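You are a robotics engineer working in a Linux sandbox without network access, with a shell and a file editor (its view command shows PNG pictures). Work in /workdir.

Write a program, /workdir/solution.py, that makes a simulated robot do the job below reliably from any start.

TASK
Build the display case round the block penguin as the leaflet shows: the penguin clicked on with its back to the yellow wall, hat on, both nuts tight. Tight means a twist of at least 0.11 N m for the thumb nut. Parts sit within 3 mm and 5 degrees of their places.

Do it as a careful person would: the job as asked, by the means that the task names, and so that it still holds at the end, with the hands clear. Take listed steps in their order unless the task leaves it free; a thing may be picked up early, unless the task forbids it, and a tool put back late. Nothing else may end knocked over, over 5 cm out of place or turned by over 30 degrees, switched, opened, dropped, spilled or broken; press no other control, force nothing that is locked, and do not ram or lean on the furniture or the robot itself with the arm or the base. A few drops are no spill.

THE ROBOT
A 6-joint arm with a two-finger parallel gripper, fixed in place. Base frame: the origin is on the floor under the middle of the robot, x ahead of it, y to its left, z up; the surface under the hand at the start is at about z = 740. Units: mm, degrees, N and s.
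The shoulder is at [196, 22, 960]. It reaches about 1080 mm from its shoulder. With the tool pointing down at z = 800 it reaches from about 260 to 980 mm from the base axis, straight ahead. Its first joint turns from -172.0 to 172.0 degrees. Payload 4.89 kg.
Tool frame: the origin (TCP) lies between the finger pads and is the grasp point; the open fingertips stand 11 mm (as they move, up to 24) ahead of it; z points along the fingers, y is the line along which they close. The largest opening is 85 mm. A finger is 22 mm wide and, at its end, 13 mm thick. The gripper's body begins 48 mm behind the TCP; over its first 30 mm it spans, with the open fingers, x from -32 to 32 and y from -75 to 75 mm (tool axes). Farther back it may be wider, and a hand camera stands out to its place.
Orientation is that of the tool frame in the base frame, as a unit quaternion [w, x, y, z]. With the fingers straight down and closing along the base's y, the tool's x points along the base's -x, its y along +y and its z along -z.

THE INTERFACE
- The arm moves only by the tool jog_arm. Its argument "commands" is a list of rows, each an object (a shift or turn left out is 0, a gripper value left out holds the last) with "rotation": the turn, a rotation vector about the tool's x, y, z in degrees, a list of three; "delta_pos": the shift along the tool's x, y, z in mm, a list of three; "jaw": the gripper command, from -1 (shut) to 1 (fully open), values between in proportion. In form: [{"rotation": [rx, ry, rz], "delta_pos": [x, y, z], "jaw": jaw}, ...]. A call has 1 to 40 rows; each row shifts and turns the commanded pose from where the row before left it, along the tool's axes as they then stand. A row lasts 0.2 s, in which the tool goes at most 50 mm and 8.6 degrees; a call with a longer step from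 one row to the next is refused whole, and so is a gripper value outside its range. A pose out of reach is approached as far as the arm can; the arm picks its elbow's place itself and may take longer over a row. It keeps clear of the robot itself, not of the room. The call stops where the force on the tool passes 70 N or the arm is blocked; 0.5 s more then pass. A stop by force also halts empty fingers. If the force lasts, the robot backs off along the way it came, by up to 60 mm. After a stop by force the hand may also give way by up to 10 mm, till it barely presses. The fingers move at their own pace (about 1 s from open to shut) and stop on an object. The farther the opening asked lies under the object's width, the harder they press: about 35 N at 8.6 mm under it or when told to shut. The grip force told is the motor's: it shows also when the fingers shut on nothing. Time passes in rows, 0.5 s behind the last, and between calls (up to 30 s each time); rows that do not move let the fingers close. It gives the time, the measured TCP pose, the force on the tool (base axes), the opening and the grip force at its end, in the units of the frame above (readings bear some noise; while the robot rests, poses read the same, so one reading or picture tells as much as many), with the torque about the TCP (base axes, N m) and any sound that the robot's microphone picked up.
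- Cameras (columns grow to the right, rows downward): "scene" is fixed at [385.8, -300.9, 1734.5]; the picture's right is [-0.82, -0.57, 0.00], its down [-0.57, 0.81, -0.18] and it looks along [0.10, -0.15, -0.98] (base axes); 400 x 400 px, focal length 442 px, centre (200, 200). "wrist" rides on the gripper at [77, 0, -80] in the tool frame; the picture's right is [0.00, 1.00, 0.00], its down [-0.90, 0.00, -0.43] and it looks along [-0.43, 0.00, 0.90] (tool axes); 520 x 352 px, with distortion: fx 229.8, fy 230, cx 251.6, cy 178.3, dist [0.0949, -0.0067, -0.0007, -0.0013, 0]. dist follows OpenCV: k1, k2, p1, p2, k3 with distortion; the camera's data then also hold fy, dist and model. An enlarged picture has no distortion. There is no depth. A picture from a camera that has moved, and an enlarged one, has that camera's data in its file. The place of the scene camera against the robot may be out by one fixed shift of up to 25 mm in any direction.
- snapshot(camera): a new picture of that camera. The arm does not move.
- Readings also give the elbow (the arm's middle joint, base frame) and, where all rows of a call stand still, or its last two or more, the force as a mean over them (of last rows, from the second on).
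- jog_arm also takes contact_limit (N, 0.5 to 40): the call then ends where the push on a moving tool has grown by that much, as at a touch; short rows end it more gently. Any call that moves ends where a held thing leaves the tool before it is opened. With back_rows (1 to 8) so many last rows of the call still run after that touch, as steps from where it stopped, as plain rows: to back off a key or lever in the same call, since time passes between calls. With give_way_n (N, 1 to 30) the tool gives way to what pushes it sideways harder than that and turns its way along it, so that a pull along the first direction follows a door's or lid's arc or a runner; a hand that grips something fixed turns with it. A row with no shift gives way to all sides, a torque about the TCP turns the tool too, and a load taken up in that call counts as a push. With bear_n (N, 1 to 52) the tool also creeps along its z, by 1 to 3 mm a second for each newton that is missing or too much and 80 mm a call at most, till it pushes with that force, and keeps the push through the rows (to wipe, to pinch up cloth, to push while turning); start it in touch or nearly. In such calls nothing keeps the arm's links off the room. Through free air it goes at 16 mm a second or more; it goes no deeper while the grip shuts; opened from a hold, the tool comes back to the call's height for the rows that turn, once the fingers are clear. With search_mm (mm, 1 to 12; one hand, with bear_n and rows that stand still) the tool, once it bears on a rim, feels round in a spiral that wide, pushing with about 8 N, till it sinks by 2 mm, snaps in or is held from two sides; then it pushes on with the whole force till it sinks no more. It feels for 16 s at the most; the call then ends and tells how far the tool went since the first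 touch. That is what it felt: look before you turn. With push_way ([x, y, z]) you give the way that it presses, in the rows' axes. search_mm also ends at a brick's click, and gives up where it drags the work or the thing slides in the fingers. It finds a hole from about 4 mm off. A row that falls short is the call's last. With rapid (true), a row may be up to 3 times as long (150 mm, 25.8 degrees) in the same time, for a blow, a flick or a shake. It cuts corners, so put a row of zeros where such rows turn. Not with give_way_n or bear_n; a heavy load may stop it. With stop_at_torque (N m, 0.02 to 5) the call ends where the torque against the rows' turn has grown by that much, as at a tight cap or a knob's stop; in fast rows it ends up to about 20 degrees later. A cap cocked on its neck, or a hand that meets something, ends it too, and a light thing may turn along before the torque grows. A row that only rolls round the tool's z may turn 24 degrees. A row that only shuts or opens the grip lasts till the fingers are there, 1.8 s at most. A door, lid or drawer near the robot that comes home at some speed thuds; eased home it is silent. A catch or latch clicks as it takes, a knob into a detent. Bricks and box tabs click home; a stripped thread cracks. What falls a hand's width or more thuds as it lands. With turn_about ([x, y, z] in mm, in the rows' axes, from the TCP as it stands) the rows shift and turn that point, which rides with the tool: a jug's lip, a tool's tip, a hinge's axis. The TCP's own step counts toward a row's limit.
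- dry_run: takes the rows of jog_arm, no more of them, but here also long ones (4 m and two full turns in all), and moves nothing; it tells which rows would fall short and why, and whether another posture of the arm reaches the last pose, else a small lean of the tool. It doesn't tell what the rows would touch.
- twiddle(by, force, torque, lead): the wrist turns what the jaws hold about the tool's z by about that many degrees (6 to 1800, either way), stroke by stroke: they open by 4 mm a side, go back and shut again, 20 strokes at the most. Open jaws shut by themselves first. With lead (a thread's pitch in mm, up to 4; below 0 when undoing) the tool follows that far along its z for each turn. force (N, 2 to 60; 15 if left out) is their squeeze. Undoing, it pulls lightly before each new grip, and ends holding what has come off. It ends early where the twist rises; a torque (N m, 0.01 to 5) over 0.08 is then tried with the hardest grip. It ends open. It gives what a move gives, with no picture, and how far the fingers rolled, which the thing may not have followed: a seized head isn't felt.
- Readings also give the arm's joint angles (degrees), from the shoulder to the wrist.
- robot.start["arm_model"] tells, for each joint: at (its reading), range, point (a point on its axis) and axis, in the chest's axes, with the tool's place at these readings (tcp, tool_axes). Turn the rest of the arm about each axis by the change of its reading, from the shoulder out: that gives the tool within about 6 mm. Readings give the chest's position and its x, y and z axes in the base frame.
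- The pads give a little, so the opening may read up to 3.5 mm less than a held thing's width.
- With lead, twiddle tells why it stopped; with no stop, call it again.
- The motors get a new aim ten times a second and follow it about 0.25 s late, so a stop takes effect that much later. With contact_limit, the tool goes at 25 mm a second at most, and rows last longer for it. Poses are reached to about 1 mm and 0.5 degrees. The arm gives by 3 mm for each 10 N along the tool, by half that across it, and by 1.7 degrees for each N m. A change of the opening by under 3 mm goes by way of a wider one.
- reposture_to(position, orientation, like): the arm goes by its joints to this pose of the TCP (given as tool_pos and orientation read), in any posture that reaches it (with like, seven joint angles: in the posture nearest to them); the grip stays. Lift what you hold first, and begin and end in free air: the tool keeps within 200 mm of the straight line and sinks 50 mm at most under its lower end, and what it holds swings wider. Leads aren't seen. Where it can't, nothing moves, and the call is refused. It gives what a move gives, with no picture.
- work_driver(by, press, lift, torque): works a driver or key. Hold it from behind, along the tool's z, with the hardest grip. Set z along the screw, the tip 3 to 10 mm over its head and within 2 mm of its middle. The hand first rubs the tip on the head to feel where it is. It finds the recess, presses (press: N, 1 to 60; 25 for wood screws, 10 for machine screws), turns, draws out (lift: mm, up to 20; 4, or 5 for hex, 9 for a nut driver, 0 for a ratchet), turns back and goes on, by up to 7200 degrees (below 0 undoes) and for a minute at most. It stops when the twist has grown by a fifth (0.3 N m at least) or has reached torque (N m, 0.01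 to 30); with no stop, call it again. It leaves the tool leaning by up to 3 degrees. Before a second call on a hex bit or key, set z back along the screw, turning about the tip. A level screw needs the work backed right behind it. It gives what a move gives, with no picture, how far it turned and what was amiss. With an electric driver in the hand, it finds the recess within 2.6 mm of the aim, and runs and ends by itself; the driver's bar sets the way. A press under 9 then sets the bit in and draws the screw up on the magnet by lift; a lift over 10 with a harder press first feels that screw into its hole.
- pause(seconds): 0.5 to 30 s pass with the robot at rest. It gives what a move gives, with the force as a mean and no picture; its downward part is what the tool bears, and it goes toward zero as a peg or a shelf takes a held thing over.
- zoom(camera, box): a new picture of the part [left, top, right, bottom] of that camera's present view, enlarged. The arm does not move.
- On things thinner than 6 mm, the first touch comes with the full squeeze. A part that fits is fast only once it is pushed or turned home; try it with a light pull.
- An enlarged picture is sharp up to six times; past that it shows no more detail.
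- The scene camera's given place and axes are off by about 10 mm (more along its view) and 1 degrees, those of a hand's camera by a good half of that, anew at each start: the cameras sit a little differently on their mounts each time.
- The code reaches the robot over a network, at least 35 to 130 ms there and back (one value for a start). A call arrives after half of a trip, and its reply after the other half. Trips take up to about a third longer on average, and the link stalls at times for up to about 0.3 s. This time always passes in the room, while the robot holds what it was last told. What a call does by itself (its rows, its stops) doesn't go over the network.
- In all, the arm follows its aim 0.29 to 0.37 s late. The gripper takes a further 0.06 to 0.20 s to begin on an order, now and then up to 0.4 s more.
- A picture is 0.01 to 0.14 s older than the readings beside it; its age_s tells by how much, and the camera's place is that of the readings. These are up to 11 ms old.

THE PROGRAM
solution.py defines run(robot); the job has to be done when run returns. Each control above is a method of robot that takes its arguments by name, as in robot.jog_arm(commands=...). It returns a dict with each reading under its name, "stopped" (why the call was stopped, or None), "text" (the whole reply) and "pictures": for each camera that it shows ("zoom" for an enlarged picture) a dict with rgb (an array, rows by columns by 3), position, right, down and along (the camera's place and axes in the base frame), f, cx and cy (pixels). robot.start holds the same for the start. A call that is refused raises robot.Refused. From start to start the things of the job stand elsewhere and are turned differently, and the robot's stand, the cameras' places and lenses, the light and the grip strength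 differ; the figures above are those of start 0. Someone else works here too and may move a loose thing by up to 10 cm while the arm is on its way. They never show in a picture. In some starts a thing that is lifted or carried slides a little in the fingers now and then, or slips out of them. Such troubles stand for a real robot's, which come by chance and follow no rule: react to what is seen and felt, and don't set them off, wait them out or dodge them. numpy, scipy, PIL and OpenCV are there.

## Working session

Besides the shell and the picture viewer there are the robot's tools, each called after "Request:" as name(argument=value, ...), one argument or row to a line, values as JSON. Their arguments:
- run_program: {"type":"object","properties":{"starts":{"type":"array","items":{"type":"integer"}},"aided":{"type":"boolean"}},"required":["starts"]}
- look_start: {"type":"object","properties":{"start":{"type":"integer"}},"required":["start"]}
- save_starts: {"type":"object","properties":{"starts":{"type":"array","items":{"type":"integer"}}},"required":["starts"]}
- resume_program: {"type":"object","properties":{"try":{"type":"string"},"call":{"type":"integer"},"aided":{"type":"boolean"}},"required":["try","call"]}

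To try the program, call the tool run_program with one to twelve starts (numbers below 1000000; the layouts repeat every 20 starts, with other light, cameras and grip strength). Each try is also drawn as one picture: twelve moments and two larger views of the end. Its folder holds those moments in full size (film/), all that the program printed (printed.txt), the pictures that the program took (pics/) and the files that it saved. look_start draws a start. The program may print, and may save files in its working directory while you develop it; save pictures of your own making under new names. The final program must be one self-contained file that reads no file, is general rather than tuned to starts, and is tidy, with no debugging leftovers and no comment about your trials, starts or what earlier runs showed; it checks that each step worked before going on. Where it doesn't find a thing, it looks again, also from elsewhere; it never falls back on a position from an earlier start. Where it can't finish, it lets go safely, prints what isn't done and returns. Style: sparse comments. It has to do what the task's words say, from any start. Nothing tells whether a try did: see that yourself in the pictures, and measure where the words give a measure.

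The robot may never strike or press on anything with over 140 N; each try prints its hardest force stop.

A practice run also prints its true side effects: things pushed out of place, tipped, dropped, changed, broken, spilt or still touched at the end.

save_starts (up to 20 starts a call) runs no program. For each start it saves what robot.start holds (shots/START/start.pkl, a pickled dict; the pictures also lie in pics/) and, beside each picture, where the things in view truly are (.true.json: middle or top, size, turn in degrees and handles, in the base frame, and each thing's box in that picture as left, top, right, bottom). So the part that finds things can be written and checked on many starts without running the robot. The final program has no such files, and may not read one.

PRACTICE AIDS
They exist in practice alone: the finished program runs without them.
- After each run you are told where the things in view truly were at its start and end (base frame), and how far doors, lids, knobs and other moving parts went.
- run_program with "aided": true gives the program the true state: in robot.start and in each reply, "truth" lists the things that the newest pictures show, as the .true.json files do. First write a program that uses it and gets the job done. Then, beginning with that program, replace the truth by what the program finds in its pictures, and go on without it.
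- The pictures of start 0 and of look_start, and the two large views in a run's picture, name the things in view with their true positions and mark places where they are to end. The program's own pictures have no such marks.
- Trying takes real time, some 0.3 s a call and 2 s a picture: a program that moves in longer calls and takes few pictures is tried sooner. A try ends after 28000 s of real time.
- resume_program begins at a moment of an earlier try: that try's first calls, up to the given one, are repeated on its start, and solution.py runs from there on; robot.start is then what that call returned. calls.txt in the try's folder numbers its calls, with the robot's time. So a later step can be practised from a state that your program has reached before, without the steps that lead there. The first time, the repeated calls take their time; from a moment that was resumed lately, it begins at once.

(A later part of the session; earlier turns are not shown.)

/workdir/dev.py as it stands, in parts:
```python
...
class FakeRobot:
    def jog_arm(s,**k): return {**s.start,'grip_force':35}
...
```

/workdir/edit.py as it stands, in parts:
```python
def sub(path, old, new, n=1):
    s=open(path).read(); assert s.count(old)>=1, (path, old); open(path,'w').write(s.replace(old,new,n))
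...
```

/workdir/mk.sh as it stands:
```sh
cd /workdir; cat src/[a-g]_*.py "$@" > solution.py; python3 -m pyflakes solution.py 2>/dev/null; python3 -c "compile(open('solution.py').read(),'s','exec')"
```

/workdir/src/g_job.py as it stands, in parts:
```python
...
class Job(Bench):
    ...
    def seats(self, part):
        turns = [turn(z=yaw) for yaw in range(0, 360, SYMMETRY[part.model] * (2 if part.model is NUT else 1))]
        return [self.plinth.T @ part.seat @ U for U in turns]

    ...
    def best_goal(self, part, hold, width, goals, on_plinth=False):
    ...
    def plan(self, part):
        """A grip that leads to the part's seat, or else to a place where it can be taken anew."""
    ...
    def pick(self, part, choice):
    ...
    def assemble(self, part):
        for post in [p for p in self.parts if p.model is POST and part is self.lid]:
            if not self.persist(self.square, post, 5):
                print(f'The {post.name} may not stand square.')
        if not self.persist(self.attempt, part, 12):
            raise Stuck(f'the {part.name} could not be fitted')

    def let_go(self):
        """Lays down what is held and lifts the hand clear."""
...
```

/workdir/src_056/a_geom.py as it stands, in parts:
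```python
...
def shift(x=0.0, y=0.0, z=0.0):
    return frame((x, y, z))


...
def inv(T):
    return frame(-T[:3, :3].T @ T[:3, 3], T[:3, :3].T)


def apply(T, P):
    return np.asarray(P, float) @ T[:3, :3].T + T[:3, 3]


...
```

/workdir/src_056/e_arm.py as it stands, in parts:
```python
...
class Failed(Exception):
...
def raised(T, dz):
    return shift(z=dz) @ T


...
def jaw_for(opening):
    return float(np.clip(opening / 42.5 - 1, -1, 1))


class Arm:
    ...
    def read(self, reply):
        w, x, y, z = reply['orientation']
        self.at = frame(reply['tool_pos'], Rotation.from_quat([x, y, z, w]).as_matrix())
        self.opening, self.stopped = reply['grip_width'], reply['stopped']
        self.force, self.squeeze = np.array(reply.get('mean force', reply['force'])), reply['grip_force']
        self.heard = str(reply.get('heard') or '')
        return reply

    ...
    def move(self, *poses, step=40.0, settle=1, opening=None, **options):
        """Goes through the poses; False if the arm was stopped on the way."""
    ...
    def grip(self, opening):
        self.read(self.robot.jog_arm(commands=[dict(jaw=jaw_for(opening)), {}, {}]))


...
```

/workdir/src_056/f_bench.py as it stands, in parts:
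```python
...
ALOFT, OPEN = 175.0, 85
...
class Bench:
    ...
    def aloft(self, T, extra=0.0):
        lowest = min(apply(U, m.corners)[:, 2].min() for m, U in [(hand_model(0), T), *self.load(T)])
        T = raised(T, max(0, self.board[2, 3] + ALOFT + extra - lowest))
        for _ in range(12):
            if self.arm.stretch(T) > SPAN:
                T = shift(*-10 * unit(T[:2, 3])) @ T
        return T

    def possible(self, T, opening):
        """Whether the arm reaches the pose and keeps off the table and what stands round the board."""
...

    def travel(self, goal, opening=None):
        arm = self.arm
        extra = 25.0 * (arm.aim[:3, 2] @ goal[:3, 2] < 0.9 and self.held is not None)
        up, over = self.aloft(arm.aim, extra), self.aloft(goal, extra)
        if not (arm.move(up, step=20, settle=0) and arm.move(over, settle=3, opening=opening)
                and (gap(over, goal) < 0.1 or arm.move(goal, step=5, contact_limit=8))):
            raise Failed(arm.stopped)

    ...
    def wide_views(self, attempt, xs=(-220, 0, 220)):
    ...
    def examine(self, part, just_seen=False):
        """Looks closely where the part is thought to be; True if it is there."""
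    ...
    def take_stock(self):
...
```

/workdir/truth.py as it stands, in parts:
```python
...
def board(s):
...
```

```bash
cd /workdir && cp src_056/g_job.py src/g_job.py && python3 - <<'E'
from edit import *
sub(F, """    def travel(self, goal, opening=None):
        arm = self.arm
        extra = 25.0 * (arm.aim[:3, 2] @ goal[:3, 2] < 0.9 and self.held is not None)
        up, over = self.aloft(arm.aim, extra), self.aloft(goal, extra)
        if not (arm.move(up, step=20, settle=0) and arm.move(over, settle=3, opening=opening)
""", """    def detour(self, start, end):
        \"\"\"The poses by which a held part is carried in from the table's edge, lest it fall to the floor.\"\"\"
        if self.held is None:
            return []
        (x, y, _), to = (apply(inv(self.board) @ T @ self.hold, self.held.model.centre) for T in (start, end))
        via = shift(*self.board[:3, :2] @ [np.clip(to[0] - x, y / 2, -y / 2), -y]) @ start
        return [via] if y < -40 and abs(to[0] - x) > -y and self.possible(via, OPEN) else []

    def travel(self, goal, opening=None):
        arm = self.arm
        extra = 25.0 * (arm.aim[:3, 2] @ goal[:3, 2] < 0.9 and self.held is not None)
        up, over = self.aloft(arm.aim, extra), self.aloft(goal, extra)
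        if not (arm.move(up, step=20, settle=0) and arm.move(*self.detour(up, over), over, settle=3, opening=opening)
""")
E
cat > t23.py <<'E'


MODE = 'OLD'
def _run(robot):
    job = Job(robot)
    job.take_stock()
    arm = job.arm
    rng = np.random.default_rng(int(job.plinth.T[0, 3] // 25))
    if MODE == 'OLD': job.detour = lambda a, b: []
    for part in [job.parts[2], job.parts[3], job.parts[5], job.parts[6]]:
        k = rng.uniform(0.05, 0.75)
        try:
            if not job.examine(part): print('skip', part.name, end='; '); continue
            job.pick(part, job.plan(part))
            goal = raised(job.best_goal(part, job.hold, job.width, job.seats(part), True).T, part.entry + 28) @ inv(job.hold)
            up, over = job.aloft(arm.aim), job.aloft(goal)
            arm.move(up, step=20, settle=0)
            poses = [*job.detour(up, over), over]
            rows = [row for a, b in zip((arm.aim, *poses), poses) for row in arm.rows(a, b, 40)]
            rows[int(k * len(rows))]['jaw'] = jaw_for(job.width + 8)
            arm.read(robot.jog_arm(commands=(rows + [{}] * 3)[:40])); arm.aim = arm.at.copy()
            print('%s %d %.2f/%d' % (part.name, len(poses), k, len(rows)), end='; ')
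            job.held, part.T = None, None
            arm.grip(85)
        except Exception as e:
            print('skip', part.name, e, end='; '); job.held = None
    seen = {}
    for v in job.wide_views(0, (-330, -110, 110, 330)):
        for t in v.truth or []:
            if t['name'] in ('corner post', 'acrylic pane'):
                seen[tuple(int(c) for c in apply(inv(job.board), np.array(t['centre'], float)))] = t['name'][-4:]
    print(); print(seen)
E
sh mk.sh dbg.py t23.py; awk 'length>120' src/*.py
```

```text
(no output)
```

Request:
run_program(
  starts=[146,2,4,9,11,3,16,7],
  aided=true,
)

```text
start 146: the program ran to its end; ended at 241 s after 103 calls; force stops 0; side effects: none; picture: runs/060_start146/film.png
truly, at the start (base frame, mm): case plinth middle [570.0, -435.0, 815.0], turned -143.0 degrees; corner post middle [354.0, -562.0, 798.0], turned -137.0 degrees; corner post middle [303.0, -609.0, 798.0], turned -137.0 degrees; acrylic pane middle [635.0, -291.0, 797.0], turned -137.0 degrees; acrylic pane middle [672.0, -331.0, 797.0], turned -137.0 degrees; acrylic pane middle [710.0, -372.0, 797.0], turned -137.0 degrees; case lid middle [493.0, -689.0, 761.0], turned 57.0 degrees; block penguin middle [269.0, -657.0, 782.0], turned -49.0 degrees; red bobble hat middle [428.0, -406.0, 758.0], turned 7.0 degrees; thumb nut middle [753.0, -409.0, 755.0], turned -50.0 degrees; thumb nut middle [598.0, -598.0, 755.0], turned -85.0 degrees
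truly, at the end (base frame, mm): case plinth middle [570.0, -435.0, 815.0], turned -143.0 degrees; corner post middle [434.0, -495.0, 798.0], turned -108.0 degrees; corner post middle [344.0, -572.0, 798.0], turned -131.0 degrees; acrylic pane middle [632.0, -288.0, 797.0], turned -137.0 degrees; acrylic pane middle [673.0, -263.0, 787.0], turned 163.0 degrees; acrylic pane middle [710.0, -372.0, 797.0], turned -137.0 degrees; case lid middle [493.0, -689.0, 761.0], turned 57.0 degrees; block penguin middle [269.0, -657.0, 782.0], turned -49.0 degrees; red bobble hat middle [428.0, -406.0, 758.0], turned 7.0 degrees; thumb nut middle [753.0, -409.0, 755.0], turned -50.0 degrees; thumb nut middle [598.0, -598.0, 755.0], turned -85.0 degrees; folded yellow t-shirt middle [188.0, -831.0, 771.0], turned -134.0 degrees; folded yellow t-shirt middle [197.0, -835.0, 750.0], turned -136.0 degrees; crumpled yellow t-shirt middle [390.0, -1008.0, 773.0]; case work board middle [562.0, -506.0, 754.0], turned -137.0 degrees; case leaflet middle [743.0, -758.0, 873.0], turned -134.0 degrees
left post 1 0.31/11; right post 1 0.19/11; right pane 1 0.11/11; skip front pane the hand met something beside the front pane; 
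{(86, -95, 51): 'post', (204, -99, 51): 'post', (-199, -112, 50): 'pane', (-246, -103, 40): 'pane', (-199, 1, 50): 'pane'}
cpu 65 wall 304 pics 29

start 2: the program ran to its end; ended at 257 s after 112 calls; force stops 0; side effects: none; picture: runs/060_start2/film.png
truly, at the start (base frame, mm): case plinth middle [500.0, -394.0, 815.0], turned -135.0 degrees; corner post middle [334.0, -497.0, 798.0], turned -135.0 degrees; corner post middle [285.0, -547.0, 798.0], turned -135.0 degrees; acrylic pane middle [603.0, -214.0, 797.0], turned -135.0 degrees; acrylic pane middle [642.0, -253.0, 797.0], turned -135.0 degrees; acrylic pane middle [681.0, -292.0, 797.0], turned -135.0 degrees; case lid middle [429.0, -683.0, 761.0], turned -173.0 degrees; block penguin middle [622.0, -554.0, 786.0], turned 116.0 degrees; red bobble hat middle [558.0, -477.0, 760.0], turned 30.0 degrees; thumb nut middle [498.0, -530.0, 755.0], turned 16.0 degrees; thumb nut middle [725.0, -233.0, 755.0], turned -129.0 degrees; case work board middle [539.0, -433.0, 754.0], turned -135.0 degrees
truly, at the end (base frame, mm): case plinth middle [500.0, -394.0, 815.0], turned -135.0 degrees; corner post middle [386.0, -445.0, 798.0], turned -111.0 degrees; corner post middle [384.0, -444.0, 898.0], turned -69.0 degrees; case lid middle [429.0, -683.0, 761.0], turned -173.0 degrees; block penguin middle [622.0, -554.0, 786.0], turned 116.0 degrees; red bobble hat middle [558.0, -477.0, 760.0], turned 30.0 degrees; thumb nut middle [498.0, -530.0, 755.0], turned 16.0 degrees; folded yellow t-shirt middle [188.0, -760.0, 771.0], turned -134.0 degrees; folded yellow t-shirt middle [197.0, -764.0, 750.0], turned -136.0 degrees; crumpled yellow t-shirt middle [390.0, -938.0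, 773.0]; case leaflet middle [695.0, -749.0, 873.0], turned -130.0 degrees; case work board middle [539.0, -433.0, 754.0], turned -135.0 degrees
left post 1 0.34/11; right post 1 0.70/11; right pane 1 0.24/11; front pane 1 0.09/6; 
{(115, -99, 51): 'post', (116, -102, 151): 'post', (-190, -112, 50): 'pane', (-117, -57, 13): 'pane', (-200, 1, 50): 'pane'}
cpu 67 wall 320 pics 31

start 4: the program ran to its end; ended at 260 s after 112 calls; force stops 0; side effects: none; picture: runs/060_start4/film.png
truly, at the start (base frame, mm): case plinth middle [477.0, -371.0, 815.0], turned -69.0 degrees; corner post middle [284.0, -515.0, 798.0], turned -135.0 degrees; corner post middle [235.0, -564.0, 798.0], turned -135.0 degrees; acrylic pane middle [555.0, -234.0, 797.0], turned -135.0 degrees; acrylic pane middle [594.0, -273.0, 797.0], turned -135.0 degrees; acrylic pane middle [633.0, -312.0, 797.0], turned -135.0 degrees; case lid middle [454.0, -619.0, 761.0], turned 32.0 degrees; block penguin middle [352.0, -490.0, 786.0], turned -67.0 degrees; red bobble hat middle [709.0, -317.0, 760.0], turned -135.0 degrees; thumb nut middle [594.0, -474.0, 755.0], turned -137.0 degrees; thumb nut middle [710.0, -438.0, 755.0], turned -4.0 degrees; black two-by-four brick middle [839.0, 98.0, 746.0], turned -135.0 degrees; black two-by-four brick middle [883.0, 7.0, 746.0], turned -133.0 degrees; black two-by-four brick middle [876.0, 63.0, 746.0], turned 43.0 degrees
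truly, at the end (base frame, mm): case plinth middle [477.0, -371.0, 815.0], turned -69.0 degrees; corner post middle [346.0, -438.0, 798.0], turned -96.0 degrees; corner post middle [392.0, -465.0, 798.0], turned -86.0 degrees; acrylic pane middle [548.0, -242.0, 797.0], turned -136.0 degrees; acrylic pane middle [561.0, -298.0, 769.0], turned -71.0 degrees; acrylic pane middle [633.0, -312.0, 797.0], turned -135.0 degrees; case lid middle [454.0, -619.0, 761.0], turned 32.0 degrees; block penguin middle [352.0, -490.0, 786.0], turned -67.0 degrees; red bobble hat middle [709.0, -317.0, 760.0], turned -135.0 degrees; thumb nut middle [594.0, -474.0, 755.0], turned -137.0 degrees; thumb nut middle [710.0, -438.0, 755.0], turned -4.0 degrees; folded yellow t-shirt middle [117.0, -760.0, 771.0], turned -134.0 degrees; folded yellow t-shirt middle [127.0, -764.0, 750.0], turned -136.0 degrees; crumpled yellow t-shirt middle [319.0, -938.0, 773.0]; case work board middle [490.0, -452.0, 754.0], turned -135.0 degrees; case leaflet middle [657.0, -687.0, 873.0], turned -138.0 degrees
left post 1 0.34/9; right post 1 0.70/9; right pane 1 0.24/19; front pane 1 0.09/9; 
{(92, -110, 51): 'post', (78, -59, 51): 'post', (-189, -108, 50): 'pane', (-159, -59, 22): 'pane', (-200, 1, 50): 'pane'}
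cpu 64 wall 317 pics 31

start 9: the program ran to its end; ended at 250 s after 112 calls; force stops 0; side effects: none; picture: runs/060_start9/film.png
truly, at the start (base frame, mm): case plinth middle [413.0, -454.0, 815.0], turned -48.0 degrees; corner post middle [310.0, -546.0, 798.0], turned -134.0 degrees; corner post middle [261.0, -596.0, 798.0], turned -134.0 degrees; acrylic pane middle [576.0, -261.0, 797.0], turned -134.0 degrees; acrylic pane middle [615.0, -299.0, 797.0], turned -134.0 degrees; acrylic pane middle [655.0, -338.0, 797.0], turned -134.0 degrees; case lid middle [460.0, -687.0, 761.0], turned -49.0 degrees; block penguin middle [413.0, -794.0, 786.0], turned -70.0 degrees; red bobble hat middle [695.0, -405.0, 760.0], turned -132.0 degrees; thumb nut middle [668.0, -212.0, 755.0], turned -90.0 degrees; thumb nut middle [512.0, -277.0, 755.0], turned -124.0 degrees; case work board middle [514.0, -480.0, 754.0], turned -134.0 degrees
truly, at the end (base frame, mm): case plinth middle [413.0, -454.0, 815.0], turned -48.0 degrees; corner post middle [324.0, -507.0, 798.0], turned -108.0 degrees; corner post middle [309.0, -574.0, 798.0], turned -111.0 degrees; acrylic pane middle [446.0, -299.0, 745.0], turned -91.0 degrees; acrylic pane middle [631.0, -322.0, 805.0], turned -134.0 degrees; acrylic pane middle [656.0, -338.0, 797.0], turned -134.0 degrees; case lid middle [460.0, -687.0, 761.0], turned -49.0 degrees; block penguin middle [413.0, -794.0, 786.0], turned -70.0 degrees; red bobble hat middle [695.0, -405.0, 760.0], turned -132.0 degrees; thumb nut middle [668.0, -212.0, 755.0], turned -90.0 degrees; thumb nut middle [512.0, -277.0, 755.0], turned -124.0 degrees; folded yellow t-shirt middle [152.0, -795.0, 771.0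], turned -134.0 degrees; folded yellow t-shirt middle [162.0, -799.0, 750.0], turned -136.0 degrees; crumpled yellow t-shirt middle [354.0, -973.0, 773.0]; case work board middle [514.0, -480.0, 754.0], turned -134.0 degrees
left post 1 0.45/11; right post 1 0.35/11; right pane 1 0.12/7; front pane 1 0.29/11; 
{(152, -115, 51): 'post', (210, -79, 51): 'post', (-81, -173, -1): 'pane', (-194, -25, 58): 'pane', (-200, 3, 50): 'pane'}
cpu 64 wall 317 pics 31

start 11: the program ran to its end; ended at 268 s after 112 calls; force stops 0; side effects: none; picture: runs/060_start11/film.png
truly, at the start (base frame, mm): case plinth middle [642.0, -348.0, 815.0], turned 130.0 degrees; corner post middle [395.0, -384.0, 798.0], turned -136.0 degrees; corner post middle [345.0, -432.0, 798.0], turned -136.0 degrees; acrylic pane middle [671.0, -108.0, 797.0], turned -136.0 degrees; acrylic pane middle [709.0, -148.0, 797.0], turned -136.0 degrees; acrylic pane middle [747.0, -188.0, 797.0], turned -136.0 degrees; case lid middle [410.0, -513.0, 761.0], turned 5.0 degrees; block penguin middle [469.0, -329.0, 786.0], turned -38.0 degrees; red bobble hat middle [567.0, -482.0, 760.0], turned 122.0 degrees; thumb nut middle [516.0, -206.0, 755.0], turned 133.0 degrees; thumb nut middle [649.0, -85.0, 755.0], turned -125.0 degrees; case work board middle [602.0, -325.0, 754.0], turned -136.0 degrees; case leaflet middle [830.0, -553.0, 873.0], turned -125.0 degrees
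truly, at the end (base frame, mm): case plinth middle [642.0, -348.0, 815.0], turned 130.0 degrees; corner post middle [431.0, -379.0, 798.0], turned -133.0 degrees; corner post middle [372.0, -421.0, 798.0], turned -129.0 degrees; acrylic pane middle [709.0, -253.0, 761.0], turned -124.0 degrees; acrylic pane middle [608.0, -223.0, 749.0], turned -49.0 degrees; acrylic pane middle [749.0, -183.0, 797.0], turned -136.0 degrees; case lid middle [410.0, -513.0, 761.0], turned 5.0 degrees; block penguin middle [469.0, -329.0, 786.0], turned -38.0 degrees; red bobble hat middle [567.0, -482.0, 760.0], turned 122.0 degrees; thumb nut middle [516.0, -206.0, 755.0], turned 133.0 degrees; thumb nut middle [649.0, -85.0, 755.0], turned -125.0 degrees; folded yellow t-shirt middle [223.0, -654.0, 771.0], turned -134.0 degrees; folded yellow t-shirt middle [233.0, -658.0, 750.0], turned -136.0 degrees; crumpled yellow t-shirt middle [425.0, -832.0, 773.0]; case work board middle [602.0, -325.0, 754.0], turned -136.0 degrees
left post 1 0.16/12; right post 1 0.05/11; right pane 1 0.20/22; front pane 1 0.31/11; 
{(160, -78, 51): 'post', (232, -89, 51): 'post', (-127, 22, 14): 'pane', (-74, -69, 2): 'pane', (-204, 0, 50): 'pane'}
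cpu 65 wall 331 pics 31

start 3: the program ran to its end; ended at 247 s after 112 calls; force stops 0; side effects: case post2 on the floor; picture: runs/060_start3/film.png
truly, at the start (base frame, mm): case plinth middle [637.0, -474.0, 815.0], turned 93.0 degrees; corner post middle [365.0, -496.0, 798.0], turned -135.0 degrees; corner post middle [315.0, -546.0, 798.0], turned -135.0 degrees; acrylic pane middle [636.0, -216.0, 797.0], turned -135.0 degrees; acrylic pane middle [675.0, -256.0, 797.0], turned -135.0 degrees; acrylic pane middle [714.0, -295.0, 797.0], turned -135.0 degrees; case lid middle [427.0, -658.0, 761.0], turned 147.0 degrees; block penguin middle [540.0, -577.0, 786.0], turned 126.0 degrees; red bobble hat middle [452.0, -448.0, 760.0], turned -132.0 degrees; thumb nut middle [500.0, -302.0, 755.0], turned -59.0 degrees; thumb nut middle [424.0, -396.0, 755.0], turned 48.0 degrees; case work board middle [570.0, -434.0, 754.0], turned -135.0 degrees
truly, at the end (base frame, mm): case plinth middle [637.0, -474.0, 815.0], turned 93.0 degrees; corner post middle [422.0, -501.0, 798.0], turned -122.0 degrees; acrylic pane middle [676.0, -340.0, 797.0], turned -92.0 degrees; acrylic pane middle [606.0, -355.0, 760.0], turned -22.0 degrees; acrylic pane middle [714.0, -295.0, 797.0], turned -135.0 degrees; case lid middle [427.0, -658.0, 761.0], turned 147.0 degrees; block penguin middle [540.0, -577.0, 786.0], turned 126.0 degrees; red bobble hat middle [452.0, -448.0, 760.0], turned -132.0 degrees; thumb nut middle [500.0, -302.0, 755.0], turned -59.0 degrees; thumb nut middle [424.0, -396.0, 755.0], turned 48.0 degrees; folded yellow t-shirt middle [188.0, -760.0, 771.0], turned -134.0 degrees; folded yellow t-shirt middle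 [197.0, -764.0, 750.0], turned -136.0 degrees; crumpled yellow t-shirt middle [390.0, -938.0, 773.0]; case work board middle [570.0, -434.0, 754.0], turned -135.0 degrees
left post 1 0.16/9; right post 1 0.05/10; right pane 1 0.20/17; front pane 1 0.31/7; 
{(152, -56, 51): 'post', (-443, -384, -737): 'post', (-141, 7, 50): 'pane', (-81, -30, 13): 'pane', (-200, 2, 50): 'pane'}
cpu 64 wall 317 pics 31

start 16: the program ran to its end; ended at 261 s after 112 calls; force stops 0; side effects: none; picture: runs/060_start16/film.png
truly, at the start (base frame, mm): case plinth middle [556.0, -363.0, 815.0], turned 128.0 degrees; corner post middle [306.0, -395.0, 798.0], turned -137.0 degrees; corner post middle [255.0, -442.0, 798.0], turned -137.0 degrees; acrylic pane middle [587.0, -124.0, 797.0], turned -137.0 degrees; acrylic pane middle [624.0, -164.0, 797.0], turned -137.0 degrees; acrylic pane middle [661.0, -205.0, 797.0], turned -137.0 degrees; case lid middle [367.0, -507.0, 761.0], turned 118.0 degrees; block penguin middle [340.0, -362.0, 786.0], turned -54.0 degrees; red bobble hat middle [355.0, -255.0, 757.0], turned -126.0 degrees; thumb nut middle [421.0, -290.0, 755.0], turned -62.0 degrees; thumb nut middle [480.0, -248.0, 755.0], turned -170.0 degrees; case work board middle [513.0, -339.0, 754.0], turned -137.0 degrees; case leaflet middle [631.0, -627.0, 873.0], turned -135.0 degrees; folded yellow t-shirt middle [152.0, -654.0, 771.0], turned -134.0 degrees; folded yellow t-shirt middle [162.0, -658.0, 750.0], turned -136.0 degrees
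truly, at the end (base frame, mm): case plinth middle [556.0, -363.0, 815.0], turned 128.0 degrees; corner post middle [338.0, -404.0, 757.0], turned 103.0 degrees; corner post middle [322.0, -412.0, 816.0], turned -118.0 degrees; acrylic pane middle [586.0, -384.0, 821.0], turned 46.0 degrees; acrylic pane middle [661.0, -205.0, 797.0], turned -137.0 degrees; case lid middle [367.0, -507.0, 761.0], turned 118.0 degrees; block penguin middle [339.0, -359.0, 786.0], turned -52.0 degrees; red bobble hat middle [355.0, -255.0, 757.0], turned -126.0 degrees; thumb nut middle [421.0, -290.0, 755.0], turned -62.0 degrees; thumb nut middle [480.0, -248.0, 755.0], turned -170.0 degrees; folded yellow t-shirt middle [152.0, -654.0, 771.0], turned -134.0 degrees; folded yellow t-shirt middle [162.0, -658.0, 750.0], turned -136.0 degrees; crumpled yellow t-shirt middle [354.0, -832.0, 773.0]; case leaflet middle [631.0, -627.0, 873.0], turned -135.0 degrees; case work board middle [513.0, -339.0, 754.0], turned -137.0 degrees
left post 1 0.31/12; right post 1 0.19/11; right pane 1 0.11/21; front pane 1 0.51/11; 
{(172, -70, 10): 'post', (189, -75, 69): 'post', (-23, 82, 74): 'pane', (-437, -12, -5): 'pane', (-199, 2, 50): 'pane'}
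cpu 63 wall 308 pics 31

start 7: the program ran to its end; ended at 254 s after 112 calls; force stops 0; side effects: none; picture: runs/060_start7/film.png
truly, at the start (base frame, mm): case plinth middle [422.0, -308.0, 815.0], turned -124.0 degrees; corner post middle [240.0, -399.0, 798.0], turned -137.0 degrees; corner post middle [189.0, -446.0, 798.0], turned -137.0 degrees; acrylic pane middle [519.0, -126.0, 797.0], turned -137.0 degrees; acrylic pane middle [556.0, -166.0, 797.0], turned -137.0 degrees; acrylic pane middle [594.0, -207.0, 797.0], turned -137.0 degrees; case lid middle [365.0, -513.0, 761.0], turned -138.0 degrees; block penguin middle [224.0, -535.0, 786.0], turned 30.0 degrees; red bobble hat middle [604.0, -103.0, 760.0], turned 159.0 degrees; thumb nut middle [684.0, -250.0, 755.0], turned -84.0 degrees; thumb nut middle [548.0, -362.0, 755.0], turned 18.0 degrees; case work board middle [447.0, -342.0, 754.0], turned -137.0 degrees; folded yellow t-shirt middle [81.0, -654.0, 771.0], turned -134.0 degrees; folded yellow t-shirt middle [91.0, -658.0, 750.0], turned -136.0 degrees
truly, at the end (base frame, mm): case plinth middle [422.0, -308.0, 815.0], turned -124.0 degrees; corner post middle [311.0, -329.0, 798.0], turned -92.0 degrees; corner post middle [252.0, -401.0, 798.0], turned -99.0 degrees; acrylic pane middle [461.0, -146.0, 764.0], turned -86.0 degrees; acrylic pane middle [516.0, -207.0, 765.0], turned -139.0 degrees; acrylic pane middle [594.0, -207.0, 797.0], turned -137.0 degrees; case lid middle [365.0, -513.0, 761.0], turned -138.0 degrees; block penguin middle [224.0, -535.0, 786.0], turned 30.0 degrees; red bobble hat middle [604.0, -103.0, 760.0], turned 159.0 degrees; thumb nut middle [684.0, -250.0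, 755.0], turned -84.0 degrees; thumb nut middle [548.0, -362.0, 755.0], turned 18.0 degrees; folded yellow t-shirt middle [81.0, -654.0, 771.0], turned -134.0 degrees; folded yellow t-shirt middle [91.0, -658.0, 750.0], turned -136.0 degrees; crumpled yellow t-shirt middle [284.0, -832.0, 773.0]; case work board middle [447.0, -342.0, 754.0], turned -137.0 degrees
left post 1 0.45/13; right post 1 0.35/13; right pane 1 0.12/13; front pane 1 0.29/6; 
{(91, -101, 52): 'post', (183, -88, 52): 'post', (-143, -132, 18): 'pane', (-141, -50, 19): 'pane', (-198, 3, 51): 'pane'}
cpu 68 wall 327 pics 31
```

```bash
cd /workdir && sed -i "s/^MODE = 'OLD'/MODE = 'NEW'/" t23.py && sh mk.sh dbg.py t23.py && grep -n "^MODE" solution.py
```

```text
1977:MODE = 'NEW'
```

Request:
run_program(
  starts=[146,2,4,9,11,3,16,7],
  aided=true,
)

```text
start 146: the program ran to its end; ended at 252 s after 109 calls; force stops 0; side effects: none; picture: runs/061_start146/film.png
truly, at the start (base frame, mm): case plinth middle [570.0, -435.0, 815.0], turned -143.0 degrees; corner post middle [354.0, -562.0, 798.0], turned -137.0 degrees; corner post middle [303.0, -609.0, 798.0], turned -137.0 degrees; acrylic pane middle [635.0, -291.0, 797.0], turned -137.0 degrees; acrylic pane middle [672.0, -331.0, 797.0], turned -137.0 degrees; acrylic pane middle [710.0, -372.0, 797.0], turned -137.0 degrees; case lid middle [493.0, -689.0, 761.0], turned 57.0 degrees; block penguin middle [269.0, -657.0, 782.0], turned -49.0 degrees; red bobble hat middle [428.0, -406.0, 758.0], turned 7.0 degrees; thumb nut middle [753.0, -409.0, 755.0], turned -50.0 degrees; thumb nut middle [598.0, -598.0, 755.0], turned -85.0 degrees
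truly, at the end (base frame, mm): case plinth middle [570.0, -435.0, 815.0], turned -143.0 degrees; corner post middle [480.0, -571.0, 798.0], turned -125.0 degrees; corner post middle [395.0, -643.0, 798.0], turned -137.0 degrees; acrylic pane middle [601.0, -364.0, 785.0], turned -142.0 degrees; acrylic pane middle [681.0, -377.0, 795.0], turned -130.0 degrees; acrylic pane middle [710.0, -373.0, 797.0], turned -137.0 degrees; case lid middle [493.0, -689.0, 761.0], turned 57.0 degrees; block penguin middle [269.0, -658.0, 782.0], turned -49.0 degrees; red bobble hat middle [428.0, -406.0, 758.0], turned 7.0 degrees; thumb nut middle [753.0, -409.0, 755.0], turned -50.0 degrees; thumb nut middle [598.0, -598.0, 755.0], turned -85.0 degrees; folded yellow t-shirt middle [188.0, -831.0, 771.0], turned -134.0 degrees; folded yellow t-shirt middle [197.0, -835.0, 750.0], turned -136.0 degrees; crumpled yellow t-shirt middle [390.0, -1008.0, 773.0]; case work board middle [562.0, -506.0, 754.0], turned -137.0 degrees; case leaflet middle [743.0, -758.0, 873.0], turned -134.0 degrees
left post 2 0.31/14; right post 2 0.19/14; right pane 2 0.11/13; front pane 2 0.51/25; 
{(104, -7, 51): 'post', (215, -12, 51): 'post', (-124, -78, 38): 'pane', (-174, -14, 48): 'pane', (-199, 2, 50): 'pane'}
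cpu 60 wall 322 pics 30

start 2: the program ran to its end; ended at 259 s after 112 calls; force stops 0; side effects: none; picture: runs/061_start2/film.png
truly, at the start (base frame, mm): case plinth middle [500.0, -394.0, 815.0], turned -135.0 degrees; corner post middle [334.0, -497.0, 798.0], turned -135.0 degrees; corner post middle [285.0, -547.0, 798.0], turned -135.0 degrees; acrylic pane middle [603.0, -214.0, 797.0], turned -135.0 degrees; acrylic pane middle [642.0, -253.0, 797.0], turned -135.0 degrees; acrylic pane middle [681.0, -292.0, 797.0], turned -135.0 degrees; case lid middle [429.0, -683.0, 761.0], turned -173.0 degrees; block penguin middle [622.0, -554.0, 786.0], turned 116.0 degrees; red bobble hat middle [558.0, -477.0, 760.0], turned 30.0 degrees; thumb nut middle [498.0, -530.0, 755.0], turned 16.0 degrees; thumb nut middle [725.0, -233.0, 755.0], turned -129.0 degrees; case work board middle [539.0, -433.0, 754.0], turned -135.0 degrees
truly, at the end (base frame, mm): case plinth middle [500.0, -394.0, 815.0], turned -135.0 degrees; corner post middle [452.0, -482.0, 798.0], turned -120.0 degrees; corner post middle [418.0, -458.0, 798.0], turned -86.0 degrees; acrylic pane middle [652.0, -411.0, 749.0], turned 159.0 degrees; case lid middle [429.0, -683.0, 761.0], turned -173.0 degrees; block penguin middle [622.0, -554.0, 786.0], turned 116.0 degrees; red bobble hat middle [558.0, -477.0, 760.0], turned 30.0 degrees; thumb nut middle [498.0, -530.0, 755.0], turned 16.0 degrees; folded yellow t-shirt middle [188.0, -760.0, 771.0], turned -134.0 degrees; folded yellow t-shirt middle [197.0, -764.0, 750.0], turned -136.0 degrees; crumpled yellow t-shirt middle [390.0, -938.0, 773.0]; case leaflet middle [695.0, -749.0, 873.0],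 turned -130.0 degrees; case work board middle [539.0, -433.0, 754.0], turned -135.0 degrees
left post 2 0.34/15; right post 2 0.70/15; right pane 2 0.24/13; front pane 2 0.09/9; 
{(95, -26, 51): 'post', (102, -67, 51): 'post', (-197, -64, 22): 'pane', (-95, 65, 2): 'pane', (-199, 2, 50): 'pane'}
cpu 65 wall 342 pics 31

start 4: the program ran to its end; ended at 264 s after 112 calls; force stops 0; side effects: none; picture: runs/061_start4/film.png
truly, at the start (base frame, mm): case plinth middle [477.0, -371.0, 815.0], turned -69.0 degrees; corner post middle [284.0, -515.0, 798.0], turned -135.0 degrees; corner post middle [235.0, -564.0, 798.0], turned -135.0 degrees; acrylic pane middle [555.0, -234.0, 797.0], turned -135.0 degrees; acrylic pane middle [594.0, -273.0, 797.0], turned -135.0 degrees; acrylic pane middle [633.0, -312.0, 797.0], turned -135.0 degrees; case lid middle [454.0, -619.0, 761.0], turned 32.0 degrees; block penguin middle [352.0, -490.0, 786.0], turned -67.0 degrees; red bobble hat middle [709.0, -317.0, 760.0], turned -135.0 degrees; thumb nut middle [594.0, -474.0, 755.0], turned -137.0 degrees; thumb nut middle [710.0, -438.0, 755.0], turned -4.0 degrees; black two-by-four brick middle [839.0, 98.0, 746.0], turned -135.0 degrees; black two-by-four brick middle [883.0, 7.0, 746.0], turned -133.0 degrees; black two-by-four brick middle [876.0, 63.0, 746.0], turned 43.0 degrees
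truly, at the end (base frame, mm): case plinth middle [477.0, -371.0, 815.0], turned -69.0 degrees; corner post middle [395.0, -510.0, 798.0], turned -113.0 degrees; corner post middle [415.0, -486.0, 798.0], turned -102.0 degrees; acrylic pane middle [607.0, -322.0, 796.0], turned -134.0 degrees; acrylic pane middle [554.0, -422.0, 787.0], turned -19.0 degrees; acrylic pane middle [634.0, -313.0, 797.0], turned -135.0 degrees; case lid middle [454.0, -619.0, 761.0], turned 32.0 degrees; block penguin middle [352.0, -490.0, 786.0], turned -67.0 degrees; red bobble hat middle [709.0, -317.0, 760.0], turned -135.0 degrees; thumb nut middle [594.0, -474.0, 755.0], turned -137.0 degrees; thumb nut middle [710.0, -438.0, 755.0], turned -4.0 degrees; folded yellow t-shirt middle [117.0, -760.0, 771.0], turned -134.0 degrees; folded yellow t-shirt middle [127.0, -764.0, 750.0], turned -136.0 degrees; crumpled yellow t-shirt middle [319.0, -938.0, 773.0]; case work board middle [490.0, -452.0, 754.0], turned -135.0 degrees; case leaflet middle [657.0, -687.0, 873.0], turned -138.0 degrees
left post 2 0.34/12; right post 2 0.70/12; right pane 2 0.24/21; front pane 2 0.09/12; 
{(108, -25, 51): 'post', (77, -28, 51): 'post', (-174, -9, 49): 'pane', (-66, 24, 40): 'pane', (-200, 2, 50): 'pane'}
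cpu 66 wall 339 pics 31

start 9: the program ran to its end; ended at 251 s after 112 calls; force stops 0; side effects: none; picture: runs/061_start9/film.png
truly, at the start (base frame, mm): case plinth middle [413.0, -454.0, 815.0], turned -48.0 degrees; corner post middle [310.0, -546.0, 798.0], turned -134.0 degrees; corner post middle [261.0, -596.0, 798.0], turned -134.0 degrees; acrylic pane middle [576.0, -261.0, 797.0], turned -134.0 degrees; acrylic pane middle [615.0, -299.0, 797.0], turned -134.0 degrees; acrylic pane middle [655.0, -338.0, 797.0], turned -134.0 degrees; case lid middle [460.0, -687.0, 761.0], turned -49.0 degrees; block penguin middle [413.0, -794.0, 786.0], turned -70.0 degrees; red bobble hat middle [695.0, -405.0, 760.0], turned -132.0 degrees; thumb nut middle [668.0, -212.0, 755.0], turned -90.0 degrees; thumb nut middle [512.0, -277.0, 755.0], turned -124.0 degrees; case work board middle [514.0, -480.0, 754.0], turned -134.0 degrees
truly, at the end (base frame, mm): case plinth middle [413.0, -454.0, 815.0], turned -48.0 degrees; corner post middle [326.0, -510.0, 798.0], turned -91.0 degrees; corner post middle [442.0, -637.0, 762.0], turned -107.0 degrees; acrylic pane middle [628.0, -413.0, 761.0], turned -101.0 degrees; acrylic pane middle [641.0, -312.0, 805.0], turned -134.0 degrees; acrylic pane middle [656.0, -338.0, 797.0], turned -134.0 degrees; case lid middle [460.0, -687.0, 761.0], turned -49.0 degrees; block penguin middle [413.0, -794.0, 786.0], turned -70.0 degrees; red bobble hat middle [696.0, -404.0, 760.0], turned -131.0 degrees; thumb nut middle [668.0, -212.0, 755.0], turned -90.0 degrees; thumb nut middle [512.0, -277.0, 755.0], turned -124.0 degrees; folded yellow t-shirt middle [152.0, -795.0, 771.0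], turned -134.0 degrees; folded yellow t-shirt middle [162.0, -799.0, 750.0], turned -136.0 degrees; crumpled yellow t-shirt middle [354.0, -973.0, 773.0]; case work board middle [514.0, -480.0, 754.0], turned -134.0 degrees
left post 1 0.45/11; right post 2 0.35/14; right pane 2 0.12/8; front pane 2 0.29/15; 
{(153, -112, 51): 'post', (162, 59, 15): 'post', (-127, 35, 14): 'pane', (-208, -25, 58): 'pane', (-200, 3, 50): 'pane'}
cpu 63 wall 328 pics 31

start 11: the program ran to its end; ended at 269 s after 112 calls; force stops 0; side effects: none; picture: runs/061_start11/film.png
truly, at the start (base frame, mm): case plinth middle [642.0, -348.0, 815.0], turned 130.0 degrees; corner post middle [395.0, -384.0, 798.0], turned -136.0 degrees; corner post middle [345.0, -432.0, 798.0], turned -136.0 degrees; acrylic pane middle [671.0, -108.0, 797.0], turned -136.0 degrees; acrylic pane middle [709.0, -148.0, 797.0], turned -136.0 degrees; acrylic pane middle [747.0, -188.0, 797.0], turned -136.0 degrees; case lid middle [410.0, -513.0, 761.0], turned 5.0 degrees; block penguin middle [469.0, -329.0, 786.0], turned -38.0 degrees; red bobble hat middle [567.0, -482.0, 760.0], turned 122.0 degrees; thumb nut middle [516.0, -206.0, 755.0], turned 133.0 degrees; thumb nut middle [649.0, -85.0, 755.0], turned -125.0 degrees; case work board middle [602.0, -325.0, 754.0], turned -136.0 degrees; case leaflet middle [830.0, -553.0, 873.0], turned -125.0 degrees
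truly, at the end (base frame, mm): case plinth middle [642.0, -348.0, 815.0], turned 130.0 degrees; corner post middle [463.0, -406.0, 798.0], turned -137.0 degrees; corner post middle [365.0, -439.0, 798.0], turned -145.0 degrees; acrylic pane middle [773.0, -268.0, 756.0], turned 140.0 degrees; acrylic pane middle [696.0, -293.0, 765.0], turned 3.0 degrees; acrylic pane middle [746.0, -186.0, 797.0], turned -136.0 degrees; case lid middle [410.0, -513.0, 761.0], turned 5.0 degrees; block penguin middle [469.0, -329.0, 786.0], turned -38.0 degrees; red bobble hat middle [567.0, -482.0, 760.0], turned 122.0 degrees; thumb nut middle [516.0, -206.0, 755.0], turned 133.0 degrees; thumb nut middle [649.0, -85.0, 755.0], turned -125.0 degrees; folded yellow t-shirt middle [223.0, -654.0, 771.0], turned -134.0 degrees; folded yellow t-shirt middle [233.0, -658.0, 750.0], turned -136.0 degrees; crumpled yellow t-shirt middle [425.0, -832.0, 773.0]; case work board middle [602.0, -325.0, 754.0], turned -136.0 degrees
left post 2 0.16/14; right post 2 0.05/14; right pane 2 0.20/24; front pane 2 0.31/15; 
{(156, -37, 51): 'post', (249, -81, 51): 'post', (-163, 77, 9): 'pane', (-90, 41, 18): 'pane', (-200, 0, 50): 'pane'}
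cpu 65 wall 345 pics 31

start 3: the program ran to its end; ended at 249 s after 112 calls; force stops 0; side effects: none; picture: runs/061_start3/film.png
truly, at the start (base frame, mm): case plinth middle [637.0, -474.0, 815.0], turned 93.0 degrees; corner post middle [365.0, -496.0, 798.0], turned -135.0 degrees; corner post middle [315.0, -546.0, 798.0], turned -135.0 degrees; acrylic pane middle [636.0, -216.0, 797.0], turned -135.0 degrees; acrylic pane middle [675.0, -256.0, 797.0], turned -135.0 degrees; acrylic pane middle [714.0, -295.0, 797.0], turned -135.0 degrees; case lid middle [427.0, -658.0, 761.0], turned 147.0 degrees; block penguin middle [540.0, -577.0, 786.0], turned 126.0 degrees; red bobble hat middle [452.0, -448.0, 760.0], turned -132.0 degrees; thumb nut middle [500.0, -302.0, 755.0], turned -59.0 degrees; thumb nut middle [424.0, -396.0, 755.0], turned 48.0 degrees; case work board middle [570.0, -434.0, 754.0], turned -135.0 degrees
truly, at the end (base frame, mm): case plinth middle [637.0, -474.0, 815.0], turned 93.0 degrees; corner post middle [429.0, -519.0, 798.0], turned -136.0 degrees; corner post middle [346.0, -556.0, 798.0], turned -136.0 degrees; acrylic pane middle [678.0, -316.0, 796.0], turned -117.0 degrees; acrylic pane middle [769.0, -366.0, 749.0], turned -125.0 degrees; acrylic pane middle [714.0, -295.0, 797.0], turned -135.0 degrees; case lid middle [427.0, -658.0, 761.0], turned 147.0 degrees; block penguin middle [540.0, -577.0, 786.0], turned 126.0 degrees; red bobble hat middle [452.0, -448.0, 760.0], turned -132.0 degrees; thumb nut middle [500.0, -302.0, 755.0], turned -59.0 degrees; thumb nut middle [424.0, -396.0, 755.0], turned 48.0 degrees; folded yellow t-shirt middle [188.0, -760.0, 771.0], turned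 -134.0 degrees; folded yellow t-shirt middle [197.0, -764.0, 750.0], turned -136.0 degrees; crumpled yellow t-shirt middle [390.0, -938.0, 773.0]; case work board middle [570.0, -434.0, 754.0], turned -135.0 degrees
left post 2 0.16/10; right post 2 0.05/11; right pane 2 0.20/19; front pane 2 0.31/9; 
{(160, -38, 51): 'post', (245, -70, 51): 'post', (-159, -7, 49): 'pane', (-189, 91, 2): 'pane', (-200, 2, 50): 'pane'}
cpu 65 wall 333 pics 31

start 16: the program ran to its end; ended at 262 s after 112 calls; force stops 0; side effects: none; picture: runs/061_start16/film.png
truly, at the start (base frame, mm): case plinth middle [556.0, -363.0, 815.0], turned 128.0 degrees; corner post middle [306.0, -395.0, 798.0], turned -137.0 degrees; corner post middle [255.0, -442.0, 798.0], turned -137.0 degrees; acrylic pane middle [587.0, -124.0, 797.0], turned -137.0 degrees; acrylic pane middle [624.0, -164.0, 797.0], turned -137.0 degrees; acrylic pane middle [661.0, -205.0, 797.0], turned -137.0 degrees; case lid middle [367.0, -507.0, 761.0], turned 118.0 degrees; block penguin middle [340.0, -362.0, 786.0], turned -54.0 degrees; red bobble hat middle [355.0, -255.0, 757.0], turned -126.0 degrees; thumb nut middle [421.0, -290.0, 755.0], turned -62.0 degrees; thumb nut middle [480.0, -248.0, 755.0], turned -170.0 degrees; case work board middle [513.0, -339.0, 754.0], turned -137.0 degrees; case leaflet middle [631.0, -627.0, 873.0], turned -135.0 degrees; folded yellow t-shirt middle [152.0, -654.0, 771.0], turned -134.0 degrees; folded yellow t-shirt middle [162.0, -658.0, 750.0], turned -136.0 degrees
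truly, at the end (base frame, mm): case plinth middle [556.0, -363.0, 815.0], turned 128.0 degrees; corner post middle [495.0, -474.0, 757.0], turned -125.0 degrees; corner post middle [345.0, -477.0, 803.0], turned -137.0 degrees; acrylic pane middle [585.0, -390.0, 818.0], turned 92.0 degrees; acrylic pane middle [592.0, -373.0, 805.0], turned 173.0 degrees; acrylic pane middle [659.0, -202.0, 797.0], turned -137.0 degrees; case lid middle [367.0, -507.0, 761.0], turned 118.0 degrees; block penguin middle [340.0, -362.0, 786.0], turned -54.0 degrees; red bobble hat middle [355.0, -255.0, 757.0], turned -126.0 degrees; thumb nut middle [421.0, -290.0, 755.0], turned -62.0 degrees; thumb nut middle [480.0, -248.0, 755.0], turned -170.0 degrees; folded yellow t-shirt middle [152.0, -654.0, 771.0], turned -134.0 degrees; folded yellow t-shirt middle [162.0, -658.0, 750.0], turned -136.0 degrees; crumpled yellow t-shirt middle [354.0, -832.0, 773.0]; case leaflet middle [631.0, -627.0, 873.0], turned -135.0 degrees; case work board middle [513.0, -339.0, 754.0], turned -137.0 degrees
left post 2 0.31/14; right post 2 0.19/14; right pane 2 0.11/24; front pane 2 0.51/15; 
{(104, 87, 10): 'post', (216, -12, 56): 'post', (-18, 86, 71): 'pane', (-35, 78, 58): 'pane', (-200, -1, 50): 'pane'}
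cpu 63 wall 341 pics 31

start 7: the program ran to its end; ended at 329 s after 142 calls; force stops 0; side effects: none; picture: runs/061_start7/film.png
truly, at the start (base frame, mm): case plinth middle [422.0, -308.0, 815.0], turned -124.0 degrees; corner post middle [240.0, -399.0, 798.0], turned -137.0 degrees; corner post middle [189.0, -446.0, 798.0], turned -137.0 degrees; acrylic pane middle [519.0, -126.0, 797.0], turned -137.0 degrees; acrylic pane middle [556.0, -166.0, 797.0], turned -137.0 degrees; acrylic pane middle [594.0, -207.0, 797.0], turned -137.0 degrees; case lid middle [365.0, -513.0, 761.0], turned -138.0 degrees; block penguin middle [224.0, -535.0, 786.0], turned 30.0 degrees; red bobble hat middle [604.0, -103.0, 760.0], turned 159.0 degrees; thumb nut middle [684.0, -250.0, 755.0], turned -84.0 degrees; thumb nut middle [548.0, -362.0, 755.0], turned 18.0 degrees; case work board middle [447.0, -342.0, 754.0], turned -137.0 degrees; folded yellow t-shirt middle [81.0, -654.0, 771.0], turned -134.0 degrees; folded yellow t-shirt middle [91.0, -658.0, 750.0], turned -136.0 degrees
truly, at the end (base frame, mm): case plinth middle [422.0, -308.0, 815.0], turned -124.0 degrees; corner post middle [353.0, -429.0, 761.0], turned -48.0 degrees; corner post middle [310.0, -444.0, 798.0], turned -107.0 degrees; acrylic pane middle [609.0, -174.0, 787.0], turned -60.0 degrees; acrylic pane middle [569.0, -217.0, 796.0], turned -137.0 degrees; acrylic pane middle [595.0, -207.0, 797.0], turned -137.0 degrees; case lid middle [365.0, -513.0, 761.0], turned -138.0 degrees; block penguin middle [224.0, -535.0, 786.0], turned 30.0 degrees; red bobble hat middle [604.0, -103.0, 760.0], turned 159.0 degrees; thumb nut middle [684.0, -250.0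, 755.0], turned -84.0 degrees; thumb nut middle [548.0, -362.0, 755.0], turned 18.0 degrees; folded yellow t-shirt middle [81.0, -654.0, 771.0], turned -134.0 degrees; folded yellow t-shirt middle [91.0, -658.0, 750.0], turned -136.0 degrees; crumpled yellow t-shirt middle [284.0, -832.0, 773.0]; case work board middle [447.0, -342.0, 754.0], turned -137.0 degrees
left post 2 0.45/16; right post 2 0.35/16; right pane 2 0.12/15; front pane 2 0.29/8; 
{(127, 0, 14): 'post', (169, -18, 51): 'post', (-233, -10, 40): 'pane', (-174, -6, 49): 'pane', (-200, 3, 50): 'pane'}
cpu 94 wall 384 pics 41
```

```bash
cd /workdir && cat > t24.py <<'E'


_travel = Job.travel
def travel(self, goal, opening=None):
    arm, part = self.arm, self.held
    if part is None or part not in self.to_drop: return _travel(self, goal, opening)
    self.to_drop.remove(part)
    up, over = self.aloft(arm.aim), self.aloft(goal)
    arm.move(up, step=20, settle=0)
    poses = [*self.detour(up, over), over]
    rows = [row for a, b in zip((arm.aim, *poses), poses) for row in arm.rows(a, b, 40)]
    k = int(self.rng.uniform(0.05, 0.6) * len(rows))
    rows[k]['jaw'] = jaw_for(self.width + 8)
    arm.read(self.robot.jog_arm(commands=(rows[:k + 4] + [{}])[:40])); arm.aim = arm.at.copy()
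    raise Failed('DROP')
Job.travel = travel
def _run(robot):
    job = Job(robot)
    job.take_stock()
    job.rng = np.random.default_rng(int(time.time() * 1000))
    job.to_drop = [job.parts[job.rng.integers(2, 4)], job.parts[job.rng.integers(5, 7)]]
    try:
        for part in job.parts[:7]: job.assemble(part)
        print('placed')
    except Stuck as e:
        print('STUCK', e); job.let_go(); return
E
sh mk.sh dbg.py t24.py
```

```text
(no output)
```

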